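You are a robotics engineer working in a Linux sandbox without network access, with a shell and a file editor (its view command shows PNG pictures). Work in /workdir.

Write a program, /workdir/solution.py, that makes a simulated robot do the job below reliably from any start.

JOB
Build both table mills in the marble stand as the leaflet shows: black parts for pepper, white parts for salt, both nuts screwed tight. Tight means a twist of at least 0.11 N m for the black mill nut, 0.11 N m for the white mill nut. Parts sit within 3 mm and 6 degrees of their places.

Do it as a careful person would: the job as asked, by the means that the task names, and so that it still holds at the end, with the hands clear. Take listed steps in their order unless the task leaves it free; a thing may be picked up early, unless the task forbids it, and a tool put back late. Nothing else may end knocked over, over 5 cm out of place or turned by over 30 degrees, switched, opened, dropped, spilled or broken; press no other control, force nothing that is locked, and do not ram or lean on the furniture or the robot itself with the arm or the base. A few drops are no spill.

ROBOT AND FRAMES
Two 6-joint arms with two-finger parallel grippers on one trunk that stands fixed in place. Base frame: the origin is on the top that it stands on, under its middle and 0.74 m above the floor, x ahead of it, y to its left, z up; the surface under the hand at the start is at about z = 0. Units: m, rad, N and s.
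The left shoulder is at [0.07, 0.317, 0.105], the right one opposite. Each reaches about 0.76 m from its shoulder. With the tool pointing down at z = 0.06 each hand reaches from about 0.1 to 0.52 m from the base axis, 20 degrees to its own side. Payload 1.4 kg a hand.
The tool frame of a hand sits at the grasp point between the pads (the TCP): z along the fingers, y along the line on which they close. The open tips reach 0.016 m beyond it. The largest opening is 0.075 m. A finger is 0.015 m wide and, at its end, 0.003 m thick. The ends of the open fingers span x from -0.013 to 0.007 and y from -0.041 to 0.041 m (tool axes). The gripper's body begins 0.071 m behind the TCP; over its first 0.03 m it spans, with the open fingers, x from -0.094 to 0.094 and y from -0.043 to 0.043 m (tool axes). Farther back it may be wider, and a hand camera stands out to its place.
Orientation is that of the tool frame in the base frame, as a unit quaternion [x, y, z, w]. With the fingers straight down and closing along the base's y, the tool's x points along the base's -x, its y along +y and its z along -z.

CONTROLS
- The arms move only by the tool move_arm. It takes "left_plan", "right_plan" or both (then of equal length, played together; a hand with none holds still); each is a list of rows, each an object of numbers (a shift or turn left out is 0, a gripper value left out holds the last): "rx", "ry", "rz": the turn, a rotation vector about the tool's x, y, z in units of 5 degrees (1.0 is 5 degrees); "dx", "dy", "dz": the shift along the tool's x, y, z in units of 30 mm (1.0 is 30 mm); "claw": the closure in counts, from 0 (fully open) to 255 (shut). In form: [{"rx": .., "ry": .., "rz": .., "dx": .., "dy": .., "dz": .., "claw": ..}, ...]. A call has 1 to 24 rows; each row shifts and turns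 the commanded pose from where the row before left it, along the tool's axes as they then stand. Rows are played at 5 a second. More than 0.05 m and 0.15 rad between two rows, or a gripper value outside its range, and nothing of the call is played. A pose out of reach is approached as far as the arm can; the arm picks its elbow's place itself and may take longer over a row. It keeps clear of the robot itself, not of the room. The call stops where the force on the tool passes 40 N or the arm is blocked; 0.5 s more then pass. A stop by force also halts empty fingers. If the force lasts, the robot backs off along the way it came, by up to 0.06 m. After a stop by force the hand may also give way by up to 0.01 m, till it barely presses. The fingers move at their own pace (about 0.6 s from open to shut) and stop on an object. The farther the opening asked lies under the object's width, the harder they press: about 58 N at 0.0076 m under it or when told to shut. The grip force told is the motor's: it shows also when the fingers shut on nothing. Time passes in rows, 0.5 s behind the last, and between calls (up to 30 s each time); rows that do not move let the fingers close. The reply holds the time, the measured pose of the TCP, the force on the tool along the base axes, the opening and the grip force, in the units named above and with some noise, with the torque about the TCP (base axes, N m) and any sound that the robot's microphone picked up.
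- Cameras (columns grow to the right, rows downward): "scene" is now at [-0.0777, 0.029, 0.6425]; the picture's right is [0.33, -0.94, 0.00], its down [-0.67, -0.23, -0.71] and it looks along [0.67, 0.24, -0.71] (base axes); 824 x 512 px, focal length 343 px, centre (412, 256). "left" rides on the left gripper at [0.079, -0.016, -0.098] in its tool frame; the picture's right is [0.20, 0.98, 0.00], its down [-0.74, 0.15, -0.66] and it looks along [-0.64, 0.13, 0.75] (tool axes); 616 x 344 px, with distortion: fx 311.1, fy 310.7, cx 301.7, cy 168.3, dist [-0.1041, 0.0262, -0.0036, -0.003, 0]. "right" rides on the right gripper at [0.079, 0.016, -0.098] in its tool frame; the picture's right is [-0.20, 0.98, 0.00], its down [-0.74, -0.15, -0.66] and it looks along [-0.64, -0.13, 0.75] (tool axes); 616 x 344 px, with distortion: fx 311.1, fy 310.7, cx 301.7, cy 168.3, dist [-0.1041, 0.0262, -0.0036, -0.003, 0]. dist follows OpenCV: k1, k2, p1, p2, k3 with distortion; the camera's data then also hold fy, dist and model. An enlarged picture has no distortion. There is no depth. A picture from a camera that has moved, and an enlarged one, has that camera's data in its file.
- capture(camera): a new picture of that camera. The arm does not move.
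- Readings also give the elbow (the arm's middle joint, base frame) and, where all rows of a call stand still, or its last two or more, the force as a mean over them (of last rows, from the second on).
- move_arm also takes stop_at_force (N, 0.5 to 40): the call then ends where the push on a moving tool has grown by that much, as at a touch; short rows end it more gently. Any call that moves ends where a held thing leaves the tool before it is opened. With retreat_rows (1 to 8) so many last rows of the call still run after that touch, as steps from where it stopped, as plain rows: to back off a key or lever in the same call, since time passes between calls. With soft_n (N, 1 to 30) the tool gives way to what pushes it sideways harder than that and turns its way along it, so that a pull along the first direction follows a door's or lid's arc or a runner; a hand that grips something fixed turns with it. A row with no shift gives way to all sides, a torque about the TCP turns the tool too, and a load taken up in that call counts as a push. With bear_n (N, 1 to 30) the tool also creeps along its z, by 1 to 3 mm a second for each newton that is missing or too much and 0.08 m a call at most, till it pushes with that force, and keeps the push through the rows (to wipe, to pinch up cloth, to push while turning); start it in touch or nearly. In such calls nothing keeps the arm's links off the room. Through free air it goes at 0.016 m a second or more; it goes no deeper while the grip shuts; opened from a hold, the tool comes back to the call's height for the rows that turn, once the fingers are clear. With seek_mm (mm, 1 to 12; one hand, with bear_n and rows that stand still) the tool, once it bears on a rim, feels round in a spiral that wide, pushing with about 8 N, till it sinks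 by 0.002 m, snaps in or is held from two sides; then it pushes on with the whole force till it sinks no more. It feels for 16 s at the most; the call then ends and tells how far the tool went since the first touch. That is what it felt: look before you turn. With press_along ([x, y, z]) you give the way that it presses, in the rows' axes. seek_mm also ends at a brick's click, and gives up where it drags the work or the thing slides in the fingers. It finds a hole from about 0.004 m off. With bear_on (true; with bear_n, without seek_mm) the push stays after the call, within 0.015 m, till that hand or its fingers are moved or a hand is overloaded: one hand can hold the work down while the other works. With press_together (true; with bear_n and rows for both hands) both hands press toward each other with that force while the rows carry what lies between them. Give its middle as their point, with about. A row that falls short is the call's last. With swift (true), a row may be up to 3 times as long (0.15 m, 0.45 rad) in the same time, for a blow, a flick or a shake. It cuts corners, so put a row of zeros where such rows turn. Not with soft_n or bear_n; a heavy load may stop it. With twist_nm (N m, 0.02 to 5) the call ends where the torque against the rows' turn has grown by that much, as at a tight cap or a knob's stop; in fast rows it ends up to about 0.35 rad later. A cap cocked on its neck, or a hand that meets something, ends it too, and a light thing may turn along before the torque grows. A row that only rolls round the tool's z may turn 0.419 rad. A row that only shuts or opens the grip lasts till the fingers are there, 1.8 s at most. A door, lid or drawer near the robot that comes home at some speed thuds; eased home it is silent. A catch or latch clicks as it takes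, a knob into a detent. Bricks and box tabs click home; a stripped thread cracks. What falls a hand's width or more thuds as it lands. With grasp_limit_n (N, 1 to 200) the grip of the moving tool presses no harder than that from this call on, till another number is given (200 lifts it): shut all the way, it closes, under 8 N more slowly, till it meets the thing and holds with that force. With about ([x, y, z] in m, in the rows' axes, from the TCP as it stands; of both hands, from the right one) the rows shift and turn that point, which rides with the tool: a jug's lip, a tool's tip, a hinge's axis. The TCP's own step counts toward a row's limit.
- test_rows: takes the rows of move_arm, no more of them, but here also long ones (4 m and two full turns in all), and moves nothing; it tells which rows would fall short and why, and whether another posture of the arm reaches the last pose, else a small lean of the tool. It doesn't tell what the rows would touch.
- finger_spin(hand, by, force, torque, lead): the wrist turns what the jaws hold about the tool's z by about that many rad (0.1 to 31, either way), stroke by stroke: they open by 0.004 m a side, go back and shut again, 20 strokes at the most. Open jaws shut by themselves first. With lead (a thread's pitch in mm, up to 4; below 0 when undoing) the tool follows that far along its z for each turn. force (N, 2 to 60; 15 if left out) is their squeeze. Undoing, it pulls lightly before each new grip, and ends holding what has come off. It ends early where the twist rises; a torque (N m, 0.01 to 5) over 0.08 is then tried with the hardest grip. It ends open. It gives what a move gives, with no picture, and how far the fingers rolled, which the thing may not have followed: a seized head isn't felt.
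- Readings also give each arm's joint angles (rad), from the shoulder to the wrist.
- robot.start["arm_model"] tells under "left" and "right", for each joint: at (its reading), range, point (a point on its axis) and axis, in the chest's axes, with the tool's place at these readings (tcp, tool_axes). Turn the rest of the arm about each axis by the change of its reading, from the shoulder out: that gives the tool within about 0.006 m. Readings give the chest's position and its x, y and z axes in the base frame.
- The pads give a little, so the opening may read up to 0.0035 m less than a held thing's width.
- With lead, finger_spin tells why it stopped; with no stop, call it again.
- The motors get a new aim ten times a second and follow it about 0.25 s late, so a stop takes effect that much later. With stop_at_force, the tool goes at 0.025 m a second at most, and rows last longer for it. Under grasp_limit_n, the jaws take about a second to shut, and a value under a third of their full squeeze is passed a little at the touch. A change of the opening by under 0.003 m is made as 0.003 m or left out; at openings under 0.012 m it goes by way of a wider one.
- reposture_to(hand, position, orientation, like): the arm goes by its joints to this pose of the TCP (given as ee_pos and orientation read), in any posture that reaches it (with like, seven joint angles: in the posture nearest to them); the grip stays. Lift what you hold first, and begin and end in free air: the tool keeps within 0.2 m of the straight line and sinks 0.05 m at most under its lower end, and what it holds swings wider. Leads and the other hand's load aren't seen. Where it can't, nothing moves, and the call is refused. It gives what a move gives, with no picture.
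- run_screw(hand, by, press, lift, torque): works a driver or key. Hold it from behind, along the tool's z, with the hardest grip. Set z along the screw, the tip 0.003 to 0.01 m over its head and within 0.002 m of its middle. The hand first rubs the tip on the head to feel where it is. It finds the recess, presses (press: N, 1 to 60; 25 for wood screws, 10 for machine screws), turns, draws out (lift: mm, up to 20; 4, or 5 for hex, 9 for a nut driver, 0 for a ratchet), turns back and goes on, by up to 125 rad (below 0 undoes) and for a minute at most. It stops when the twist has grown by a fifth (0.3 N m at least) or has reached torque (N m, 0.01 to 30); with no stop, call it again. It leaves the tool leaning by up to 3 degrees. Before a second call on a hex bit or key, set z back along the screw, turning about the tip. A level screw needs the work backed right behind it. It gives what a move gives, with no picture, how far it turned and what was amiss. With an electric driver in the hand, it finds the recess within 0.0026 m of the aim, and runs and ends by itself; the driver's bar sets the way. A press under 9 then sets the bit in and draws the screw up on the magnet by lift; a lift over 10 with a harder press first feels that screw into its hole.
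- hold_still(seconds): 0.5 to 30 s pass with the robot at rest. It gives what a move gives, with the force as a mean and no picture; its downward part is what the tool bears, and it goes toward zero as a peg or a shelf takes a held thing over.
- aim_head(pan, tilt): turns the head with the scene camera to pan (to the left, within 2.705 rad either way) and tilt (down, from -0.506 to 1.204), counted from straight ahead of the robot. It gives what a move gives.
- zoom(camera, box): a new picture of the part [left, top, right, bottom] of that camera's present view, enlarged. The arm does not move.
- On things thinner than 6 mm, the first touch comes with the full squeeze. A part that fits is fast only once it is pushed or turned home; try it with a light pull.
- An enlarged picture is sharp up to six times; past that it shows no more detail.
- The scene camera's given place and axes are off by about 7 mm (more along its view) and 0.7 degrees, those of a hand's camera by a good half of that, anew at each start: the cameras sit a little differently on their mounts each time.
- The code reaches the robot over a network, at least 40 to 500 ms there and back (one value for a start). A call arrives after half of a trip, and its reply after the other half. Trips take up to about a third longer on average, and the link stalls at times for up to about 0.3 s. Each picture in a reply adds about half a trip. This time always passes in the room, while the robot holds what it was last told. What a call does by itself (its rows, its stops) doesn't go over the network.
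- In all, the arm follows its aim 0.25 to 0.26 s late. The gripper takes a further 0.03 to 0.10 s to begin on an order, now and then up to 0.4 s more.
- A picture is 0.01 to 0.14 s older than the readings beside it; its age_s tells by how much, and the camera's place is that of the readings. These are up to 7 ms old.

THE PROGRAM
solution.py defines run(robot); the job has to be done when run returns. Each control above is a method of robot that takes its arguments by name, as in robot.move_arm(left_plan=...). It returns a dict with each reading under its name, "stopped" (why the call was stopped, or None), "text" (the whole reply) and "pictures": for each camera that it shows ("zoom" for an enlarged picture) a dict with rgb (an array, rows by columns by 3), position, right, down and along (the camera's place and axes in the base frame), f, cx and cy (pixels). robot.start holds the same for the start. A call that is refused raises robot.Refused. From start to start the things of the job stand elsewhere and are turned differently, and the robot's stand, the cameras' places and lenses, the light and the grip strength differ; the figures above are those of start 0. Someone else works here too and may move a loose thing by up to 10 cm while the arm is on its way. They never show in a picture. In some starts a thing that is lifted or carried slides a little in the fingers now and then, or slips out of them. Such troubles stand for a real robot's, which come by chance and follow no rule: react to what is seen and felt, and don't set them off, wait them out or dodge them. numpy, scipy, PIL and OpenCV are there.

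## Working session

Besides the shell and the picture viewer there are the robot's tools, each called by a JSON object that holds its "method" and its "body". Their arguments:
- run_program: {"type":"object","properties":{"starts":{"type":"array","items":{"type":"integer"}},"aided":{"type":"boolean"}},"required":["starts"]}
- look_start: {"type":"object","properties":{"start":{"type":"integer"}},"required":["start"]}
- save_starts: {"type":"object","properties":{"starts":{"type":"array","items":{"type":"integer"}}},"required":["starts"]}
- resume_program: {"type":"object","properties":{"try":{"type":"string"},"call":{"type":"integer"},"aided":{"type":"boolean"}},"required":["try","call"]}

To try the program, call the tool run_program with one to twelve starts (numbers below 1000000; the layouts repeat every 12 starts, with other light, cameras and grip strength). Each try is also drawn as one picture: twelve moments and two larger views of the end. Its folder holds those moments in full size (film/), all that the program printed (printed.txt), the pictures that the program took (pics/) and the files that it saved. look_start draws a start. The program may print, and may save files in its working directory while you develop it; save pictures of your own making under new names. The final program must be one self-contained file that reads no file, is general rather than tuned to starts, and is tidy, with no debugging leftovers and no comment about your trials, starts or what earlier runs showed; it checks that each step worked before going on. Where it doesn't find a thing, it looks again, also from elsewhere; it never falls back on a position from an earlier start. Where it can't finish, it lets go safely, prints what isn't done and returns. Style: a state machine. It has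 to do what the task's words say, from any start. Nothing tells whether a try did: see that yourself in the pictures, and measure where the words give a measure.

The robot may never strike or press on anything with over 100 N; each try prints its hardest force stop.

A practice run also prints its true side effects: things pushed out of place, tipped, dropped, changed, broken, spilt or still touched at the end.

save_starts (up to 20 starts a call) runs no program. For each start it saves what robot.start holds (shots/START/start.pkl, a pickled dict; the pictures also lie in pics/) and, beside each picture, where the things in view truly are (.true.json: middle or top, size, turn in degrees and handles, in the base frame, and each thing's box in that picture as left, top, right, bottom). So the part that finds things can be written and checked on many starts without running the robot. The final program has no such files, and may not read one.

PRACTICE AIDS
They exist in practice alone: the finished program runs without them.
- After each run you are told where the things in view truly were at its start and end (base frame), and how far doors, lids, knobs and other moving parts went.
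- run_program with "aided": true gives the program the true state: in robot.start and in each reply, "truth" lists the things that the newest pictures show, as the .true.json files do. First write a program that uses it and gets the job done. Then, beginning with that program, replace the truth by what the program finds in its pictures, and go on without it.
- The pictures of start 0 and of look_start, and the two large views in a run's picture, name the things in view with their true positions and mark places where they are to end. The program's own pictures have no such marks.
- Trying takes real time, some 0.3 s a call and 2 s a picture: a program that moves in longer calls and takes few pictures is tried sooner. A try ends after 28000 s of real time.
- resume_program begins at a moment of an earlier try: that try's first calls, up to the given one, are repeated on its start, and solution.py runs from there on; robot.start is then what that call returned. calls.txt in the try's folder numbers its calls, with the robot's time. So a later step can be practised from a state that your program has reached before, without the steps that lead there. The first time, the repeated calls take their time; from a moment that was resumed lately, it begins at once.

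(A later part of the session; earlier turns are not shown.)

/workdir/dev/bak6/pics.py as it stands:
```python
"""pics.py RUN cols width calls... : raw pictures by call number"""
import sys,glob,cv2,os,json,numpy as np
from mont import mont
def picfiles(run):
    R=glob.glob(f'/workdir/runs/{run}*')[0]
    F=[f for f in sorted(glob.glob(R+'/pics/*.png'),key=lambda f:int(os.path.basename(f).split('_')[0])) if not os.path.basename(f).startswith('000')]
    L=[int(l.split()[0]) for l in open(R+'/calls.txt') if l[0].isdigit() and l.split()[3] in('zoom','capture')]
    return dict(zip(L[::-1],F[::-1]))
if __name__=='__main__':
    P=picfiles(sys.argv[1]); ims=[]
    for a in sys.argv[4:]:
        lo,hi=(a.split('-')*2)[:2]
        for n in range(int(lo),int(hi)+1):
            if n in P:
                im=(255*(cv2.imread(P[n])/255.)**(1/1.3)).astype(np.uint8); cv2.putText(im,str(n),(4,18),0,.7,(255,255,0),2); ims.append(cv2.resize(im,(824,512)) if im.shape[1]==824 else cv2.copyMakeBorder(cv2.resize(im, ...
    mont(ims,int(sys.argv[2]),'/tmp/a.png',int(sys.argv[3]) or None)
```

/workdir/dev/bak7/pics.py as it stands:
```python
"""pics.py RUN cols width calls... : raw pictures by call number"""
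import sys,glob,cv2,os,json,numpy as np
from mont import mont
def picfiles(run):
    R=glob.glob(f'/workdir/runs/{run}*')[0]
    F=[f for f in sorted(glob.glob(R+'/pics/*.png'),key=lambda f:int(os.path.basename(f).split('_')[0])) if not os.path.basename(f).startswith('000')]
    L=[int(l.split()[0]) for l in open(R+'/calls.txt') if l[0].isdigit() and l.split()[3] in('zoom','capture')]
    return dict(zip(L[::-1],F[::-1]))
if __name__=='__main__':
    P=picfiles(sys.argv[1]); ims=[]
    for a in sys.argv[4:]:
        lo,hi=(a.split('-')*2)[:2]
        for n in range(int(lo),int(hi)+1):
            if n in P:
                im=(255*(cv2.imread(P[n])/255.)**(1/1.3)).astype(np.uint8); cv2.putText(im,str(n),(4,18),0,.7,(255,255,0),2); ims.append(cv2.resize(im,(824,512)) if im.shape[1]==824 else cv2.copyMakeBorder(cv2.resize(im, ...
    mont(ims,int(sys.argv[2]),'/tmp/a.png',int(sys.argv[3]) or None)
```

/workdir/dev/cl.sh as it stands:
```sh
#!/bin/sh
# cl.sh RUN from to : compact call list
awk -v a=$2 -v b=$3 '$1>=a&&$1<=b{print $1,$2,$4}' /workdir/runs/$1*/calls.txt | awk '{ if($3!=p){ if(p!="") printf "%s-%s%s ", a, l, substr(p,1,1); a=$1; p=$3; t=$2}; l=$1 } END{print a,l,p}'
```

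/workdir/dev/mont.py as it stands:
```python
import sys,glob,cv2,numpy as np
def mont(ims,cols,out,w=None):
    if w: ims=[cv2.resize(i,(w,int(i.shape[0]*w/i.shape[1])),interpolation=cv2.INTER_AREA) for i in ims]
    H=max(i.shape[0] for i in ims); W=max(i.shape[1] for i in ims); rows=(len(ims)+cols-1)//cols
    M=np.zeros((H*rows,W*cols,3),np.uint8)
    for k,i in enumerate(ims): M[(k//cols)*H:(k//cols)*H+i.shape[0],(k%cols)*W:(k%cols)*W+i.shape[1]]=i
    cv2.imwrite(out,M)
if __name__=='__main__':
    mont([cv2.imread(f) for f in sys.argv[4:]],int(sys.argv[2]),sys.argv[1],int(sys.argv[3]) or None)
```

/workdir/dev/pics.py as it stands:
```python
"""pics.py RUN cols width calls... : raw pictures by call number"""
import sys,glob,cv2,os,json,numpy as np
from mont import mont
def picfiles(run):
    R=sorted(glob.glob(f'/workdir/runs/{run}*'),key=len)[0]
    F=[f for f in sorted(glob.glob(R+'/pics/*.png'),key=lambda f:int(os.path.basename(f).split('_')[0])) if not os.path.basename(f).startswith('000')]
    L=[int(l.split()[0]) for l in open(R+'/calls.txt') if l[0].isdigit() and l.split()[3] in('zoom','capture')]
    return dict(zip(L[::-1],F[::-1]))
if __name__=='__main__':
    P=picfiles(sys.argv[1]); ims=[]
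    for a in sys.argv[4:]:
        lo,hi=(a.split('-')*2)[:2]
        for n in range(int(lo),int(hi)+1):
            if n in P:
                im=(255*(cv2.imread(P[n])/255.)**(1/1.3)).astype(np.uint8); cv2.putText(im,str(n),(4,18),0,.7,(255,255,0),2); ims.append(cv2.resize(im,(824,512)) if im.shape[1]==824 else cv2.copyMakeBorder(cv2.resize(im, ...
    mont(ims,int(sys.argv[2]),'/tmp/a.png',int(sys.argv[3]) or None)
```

View /tmp/a.png

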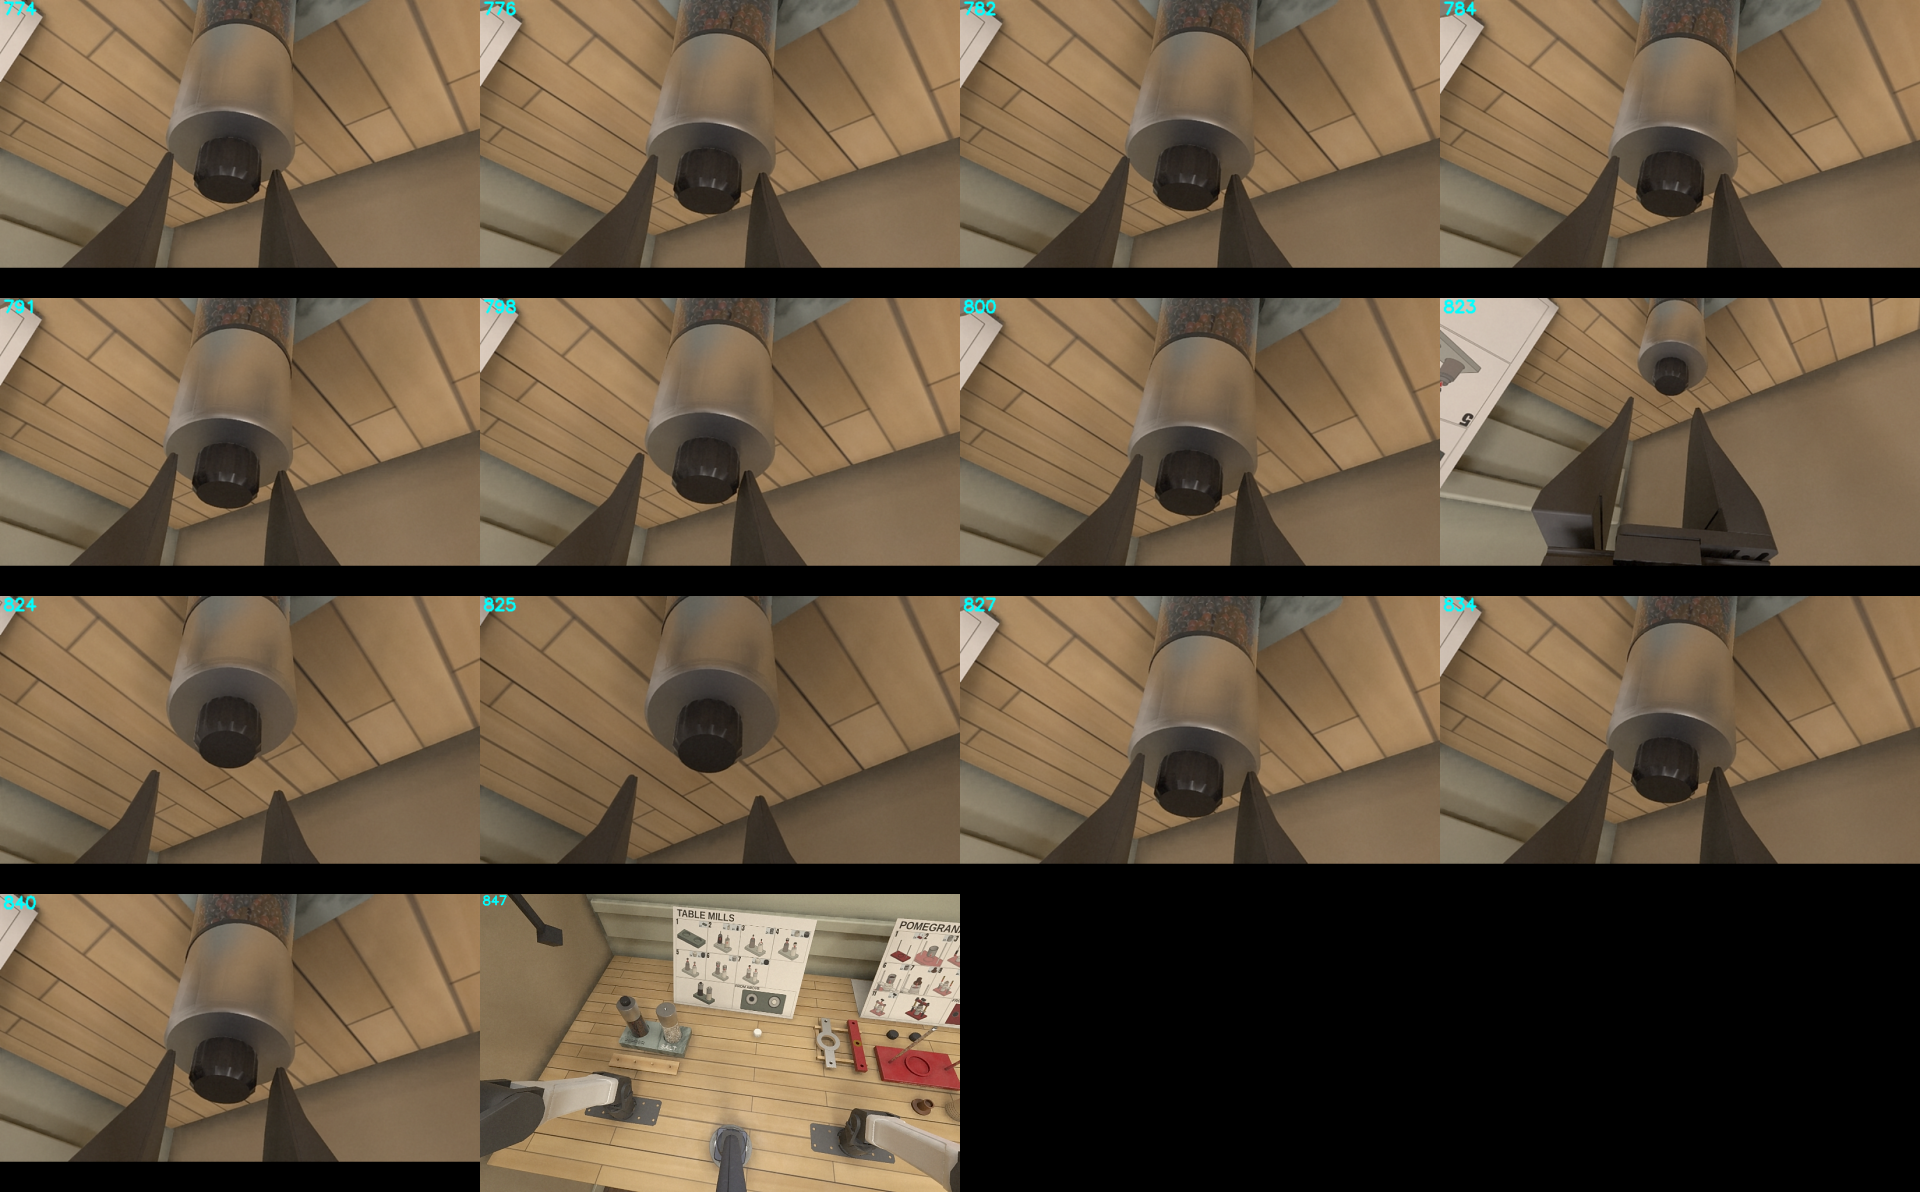

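```bash
cd /workdir/dev; sh cl.sh 049_start124 640 780; echo; sh cl.sh 049_start122 150 1100
```

```text
640-641z 642-644m 645-646z 647-648m 649-649z 650-650m 651-651t 652-652m 653-654z 655-655t 656-656m 657-657z 658-658m 659-659z 660-660m 661-661z 662-663m 664-665z 666-666m 667-668z 669-669m 670-670z 671-673m 674-687z 688-688t 689-690m 691-702z 703-703m 704-713z 714-714m 715-720z 721-721m 722-727z 728-728m 729-734z 735-735m 736-740z 741-741m 742-747z 748-749m 750-774z 775-775m 776-776z 777 780 move_arm

150-152z 153-153m 154-156z 157-157m 158-160z 161-161m 162-164z 165-167m 168-169z 170-171m 172-172z 173-173m 174-174t 175-175m 176-177z 178-178t 179-179m 180-180z 181-181m 182-182z 183-183m 184-184z 185-186m 187-187z 188-188t 189-190m 191-196z 197-197m 198-200z 201-201m 202-204z 205-205m 206-208z 209-209m 210-212z 213-213m 214-216z 217-217m 218-220z 221-223m 224-225z 226-227m 228-228z 229-231m 232-258z 259-260m 261-293z 294-294m 295-295z 296-296m 297-297t 298-298m 299-300z 301-302m 303-396z 397-397t 398-398m 399-400z 401-401m 402-402z 403-403m 404-404t 405-405m 406-407z 408-409m 410-450z 451-451t 452-452m 453-454z 455-456m 457-501z 502-502m 503-503t 504-504m 505-506z 507-507m 508-508z 509-509m 510-510t 511-511m 512-513z 514-515m 516-560z 561-561m 562-562t 563-563m 564-565z 566-566m 567-567z 568-568m 569-569t 570-570m 571-572z 573-574m 575-617z 618-619m 620-630z 631-631m 632-664z 665-666m 667-677z 678-679m 680-700z 701-701m 702-708z 709-709m 710-710z 711-711m 712-712t 713-713m 714-715z 716-716t 717-717m 718-718z 719-719m 720-720z 721-721m 722-722z 723-723m 724-724z 725-725m 726-726z 727-728m 729-729z 730-730t 731-733m 734-739z 740-740m 741-743z 744-744m 745-747z 748-748m 749-751z 752-752m 753-755z 756-756m 757-759z 760-760m 761-763z 764-764m 765-767z 768-768m 769-771z 772-772m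 773-775z 776-776m 777-779z 780-780m 781-783z 784-784m 785-787z 788-788m 789-791z 792-792m 793-795z 796-796m 797-799z 800-800m 801-803z 804-804m 805-807z 808-808m 809-811z 812-812m 813-815z 816-816m 817-819z 820-820m 821-823z 824-824m 825-827z 828-828m 829-831z 832-832m 833-835z 836-836m 837-839z 840-840m 841-843z 844-844m 845-847z 848-848m 849-851z 852-853m 854-871z 872-872t 873-874m 875-880z 881-881m 882-884z 885-885m 886-888z 889-889m 890-892z 893-893m 894-896z 897-897m 898-900z 901-901m 902-904z 905-905m 906-908z 909-909m 910-912z 913-913m 914-916z 917-917m 918-920z 921-921m 922-924z 925-925m 926-928z 929-929m 930-932z 933-933m 934-936z 937-937m 938-940z 941-941m 942-944z 945-947m 948-949z 950-951m 952-952z 953-953m 954-954t 955-955m 956-957z 958-958t 959-959m 960-960z 961-961m 962-962z 963-963m 964-964z 965-965m 966-966z 967-968m 969-969z 970-970t 971-972m 973-978z 979-979m 980-982z 983-983m 984-986z 987-987m 988-990z 991-991m 992-994z 995-995m 996-998z 999-999m 1000-1002z 1003-1005m 1006-1007z 1008-1009m 1010-1010z 1011-1011m 1012-1012t 1013-1013m 1014-1015z 1016-1016t 1017-1017m 1018-1018z 1019-1019m 1020-1020z 1021-1021m 1022-1022z 1023-1023m 1024-1024z 1025-1025m 1026-1026z 1027-1028m 1029-1029z 1030-1030t 1031-1032m 1033-1038z 1039-1039m 1040-1042z 1043-1043m 1044-1046z 1047-1047m 1048-1050z 1051-1051m 1052-1054z 1055-1055m 1056-1058z 1059-1060m 1061-1062z 1063-1064m 1065-1065z 1066-1066m 1067-1067t 1068-1068m 1069-1070z 1071-1071t 1072-1072m 1073-1073z 1074-1074m 1075-1075z 1076-1076m 1077-1077z 1078-1078m 1079-1079z 1080-1080m 1081-1081z 1082-1083m 1084-1084z 1085-1085t 1086-1087m 1088-1093z 1094-1094m 1095-1097z 1098-1098m 1099 1100 zoom
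```

```bash
cd /workdir/dev; python pics.py 049_start124 4 480 661 664 665 667 668 670 674 692 694 696 699 702 713 720 734 740; cp /tmp/a.png /tmp/a1.png;  awk '$1>=660&&$1<=692{printf "%s %s %s | ",$1,$2,substr($4,1,1)}' ../runs/049_start124/calls.txt;  python pics.py 049_start122 4 480 228 299 300 399 400 406 407 453 454 505 506 512 513 564 565 571 572 714 715 726; cp /tmp/a.png /tmp/a2.png
```

```text
660 847.6 m | 661 847.9 z | 662 850.2 m | 663 852.5 m | 664 852.8 z | 665 853.4 z | 666 856.8 m | 667 857.1 z | 668 857.8 z | 669 860.3 m | 670 860.6 z | 671 862.2 m | 672 863.5 m | 673 864.8 m | 674 865.1 z | 675 865.6 z | 676 866.1 z | 677 866.6 z | 678 867.1 z | 679 867.6 z | 680 868.1 z | 681 868.7 z | 682 869.2 z | 683 870.5 z | 684 871.1 z | 685 871.7 z | 686 872.5 z | 687 873.6 z | 688 874.3 t | 689 880.0 m | 690 884.9 m | 691 885.2 z | 692 890.8 z | 
```

View /tmp/a1.png

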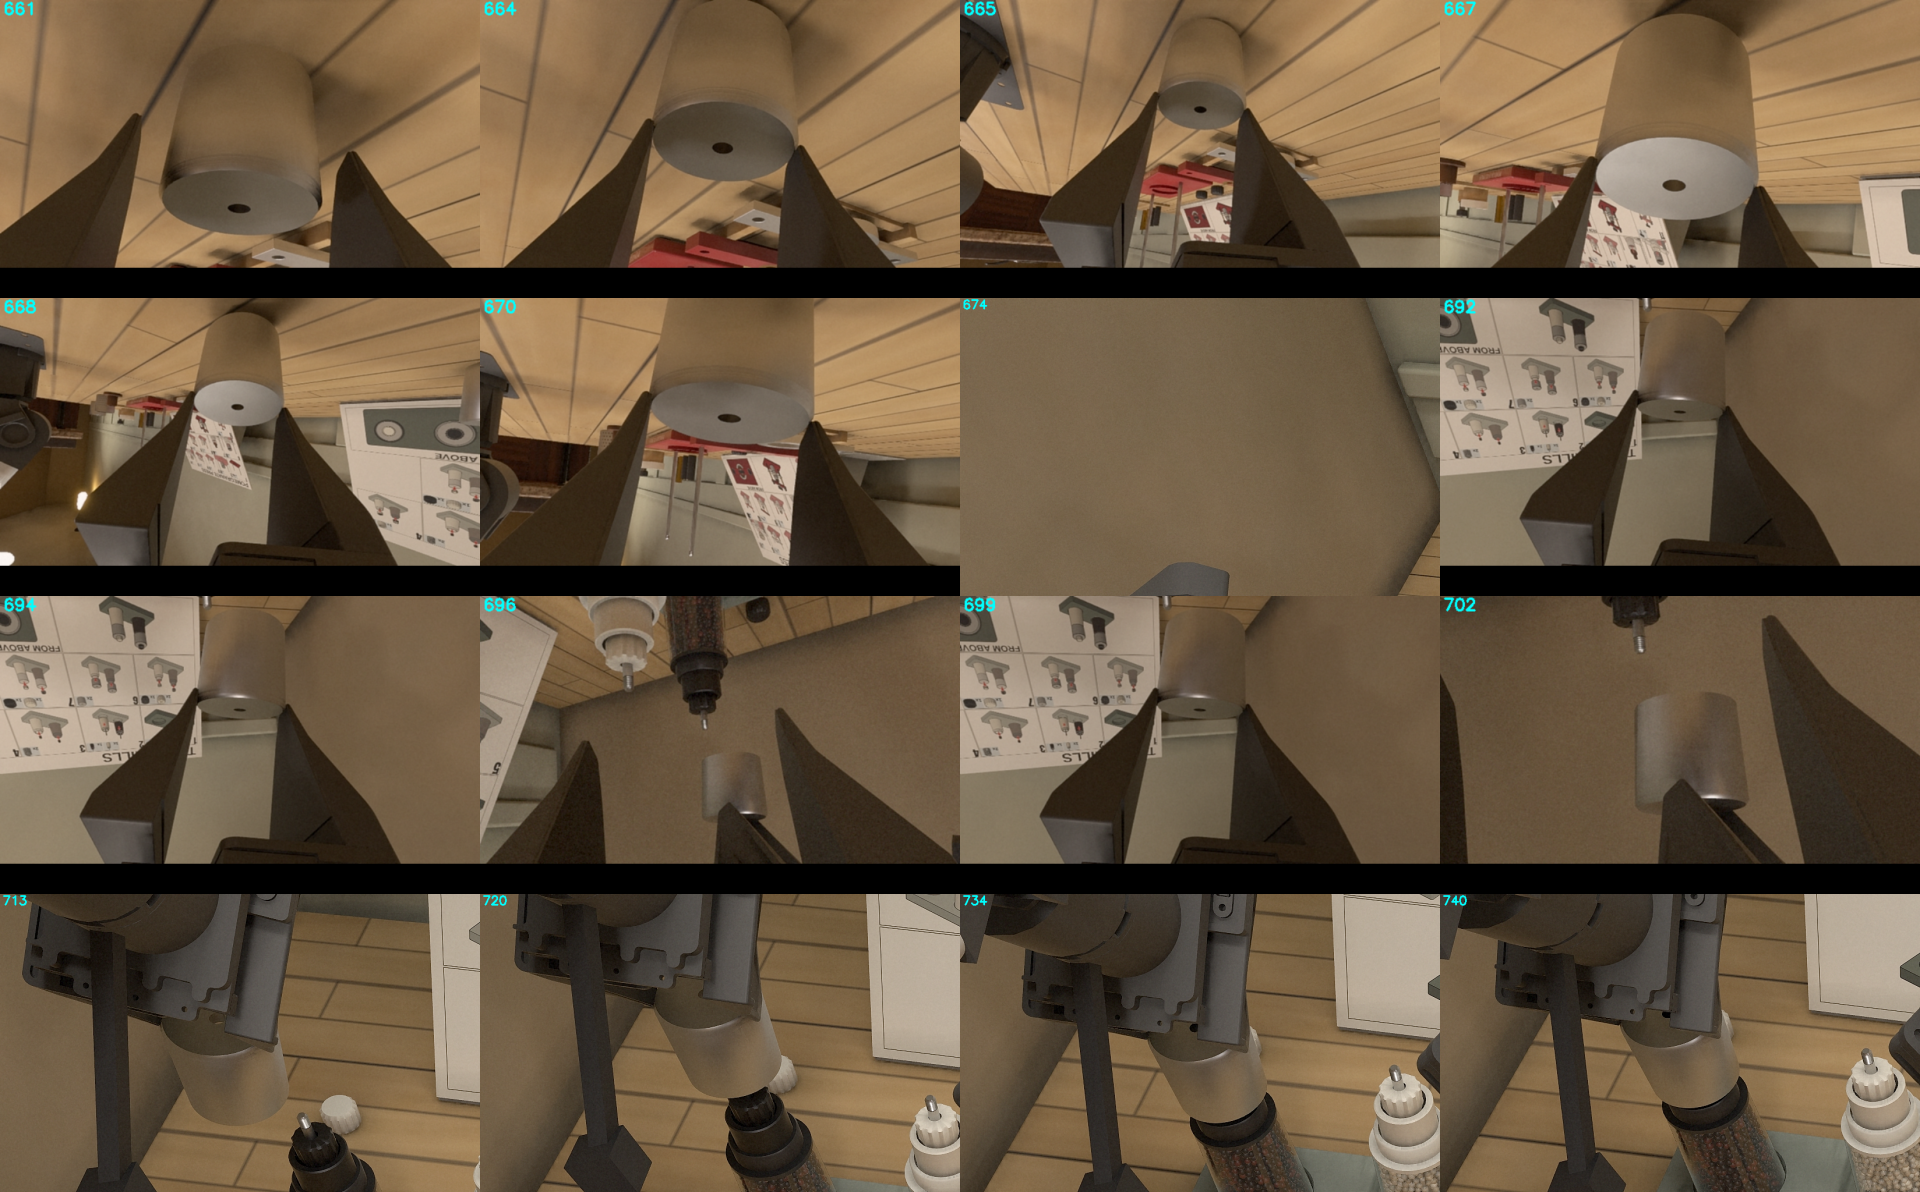

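View /tmp/a2.png

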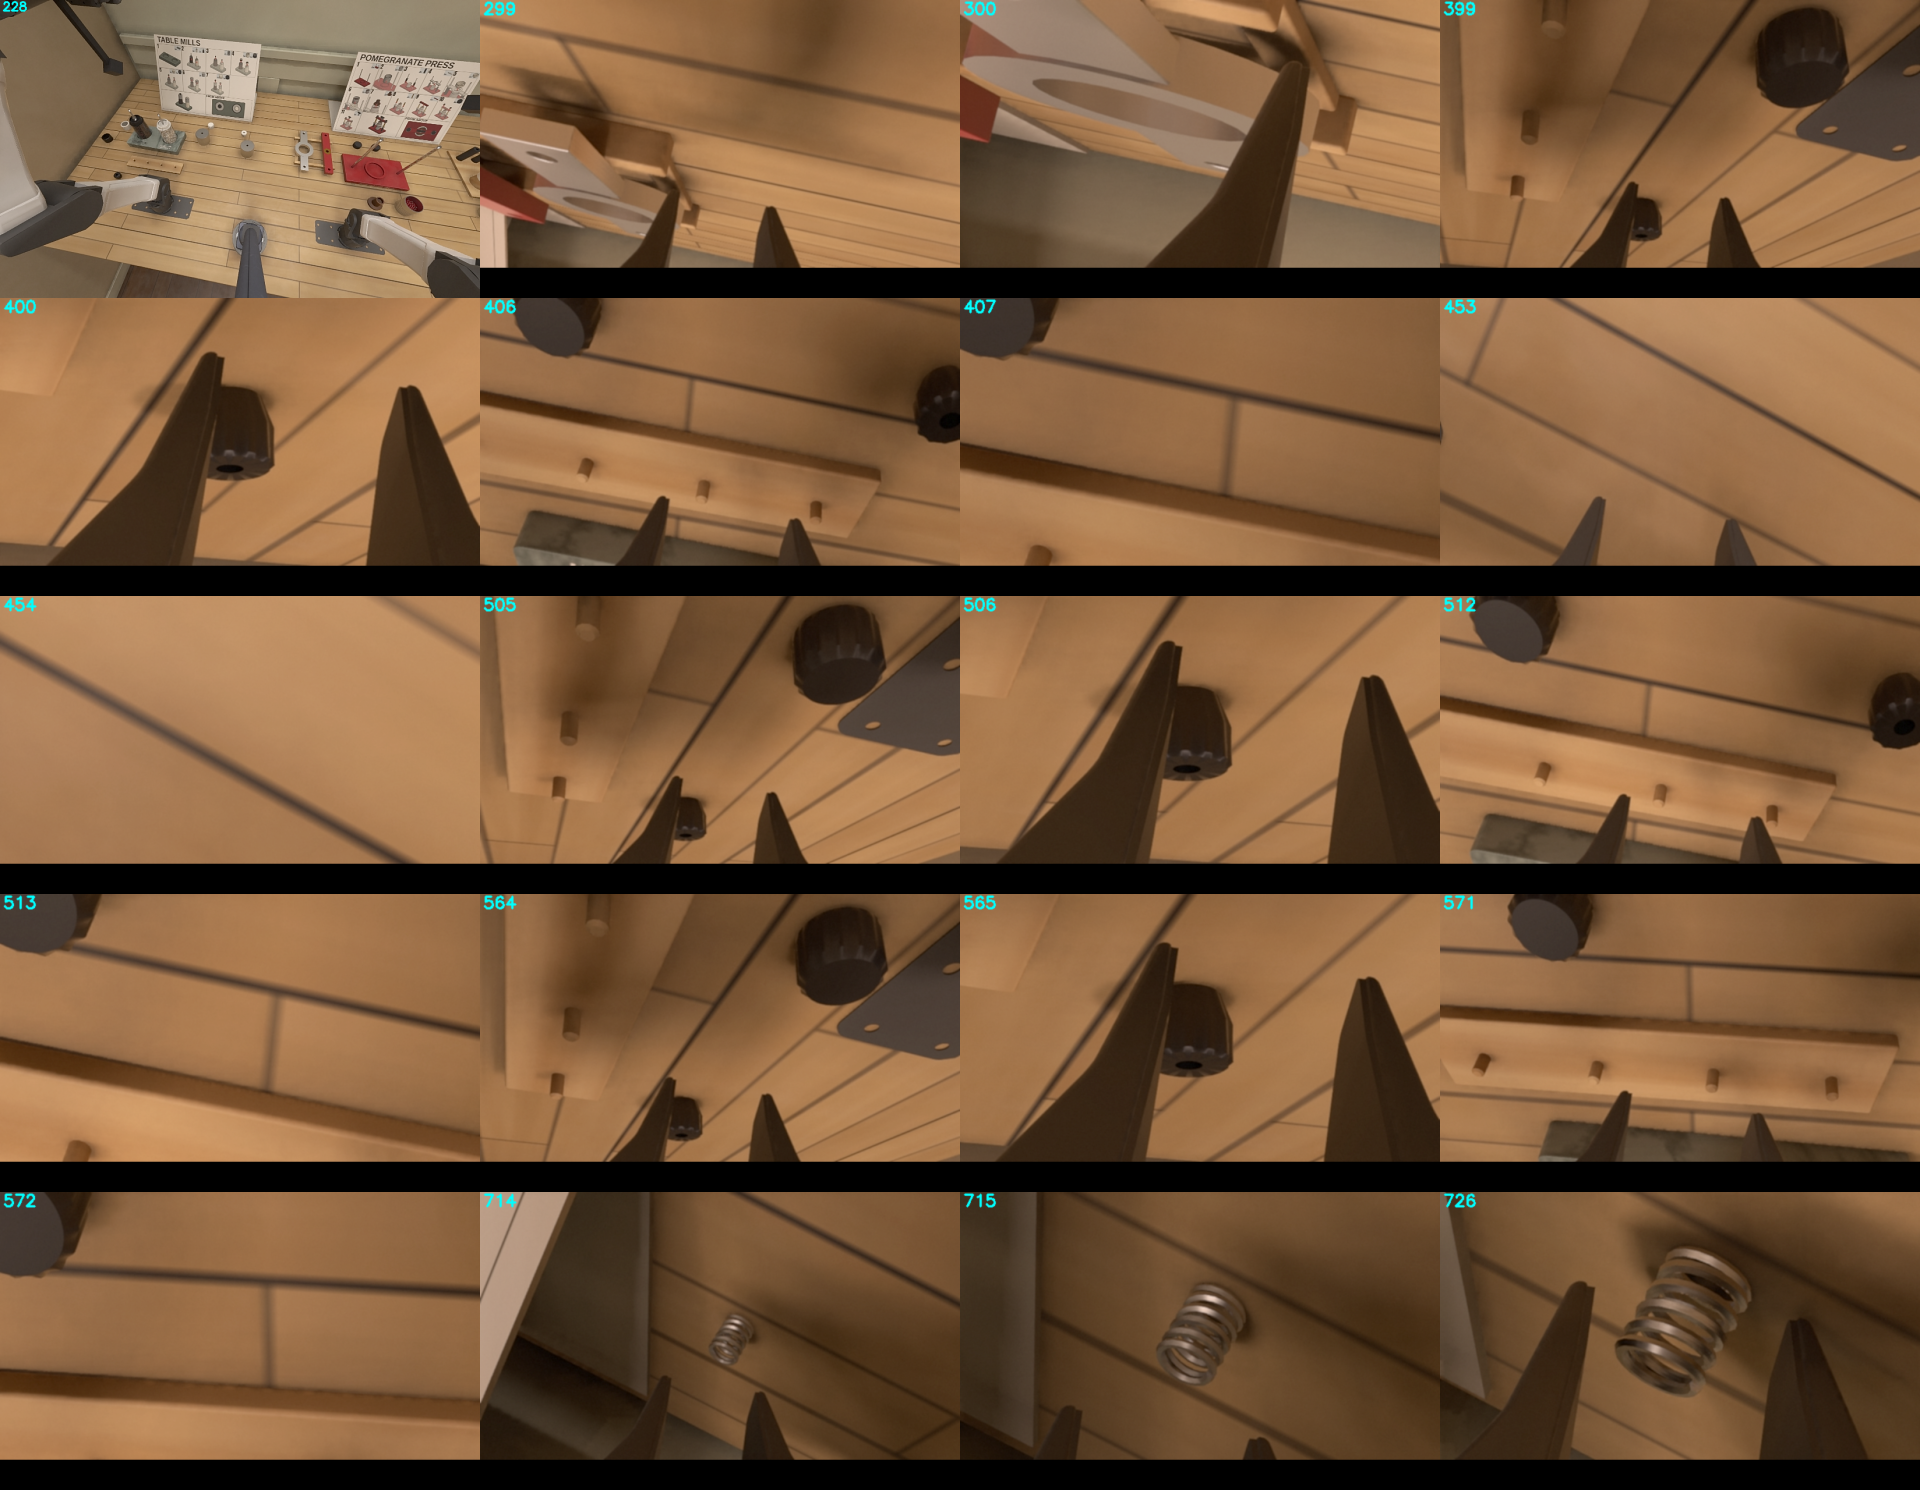

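```bash
cd /workdir/dev; python pics.py 049_start122 6 320 729 734-739 741-743 749-751 753-755 757-759 777-779 801-803 821-823 837-839 ; cp /tmp/a.png /tmp/a1.png;  python pics.py 049_start122 6 320 875-880 882-884 894-896 898-900 906-908 918-920 930-932 934-936 938-940 942-944 948 949; cp /tmp/a.png /tmp/a2.png
```

```text
(no output)
```

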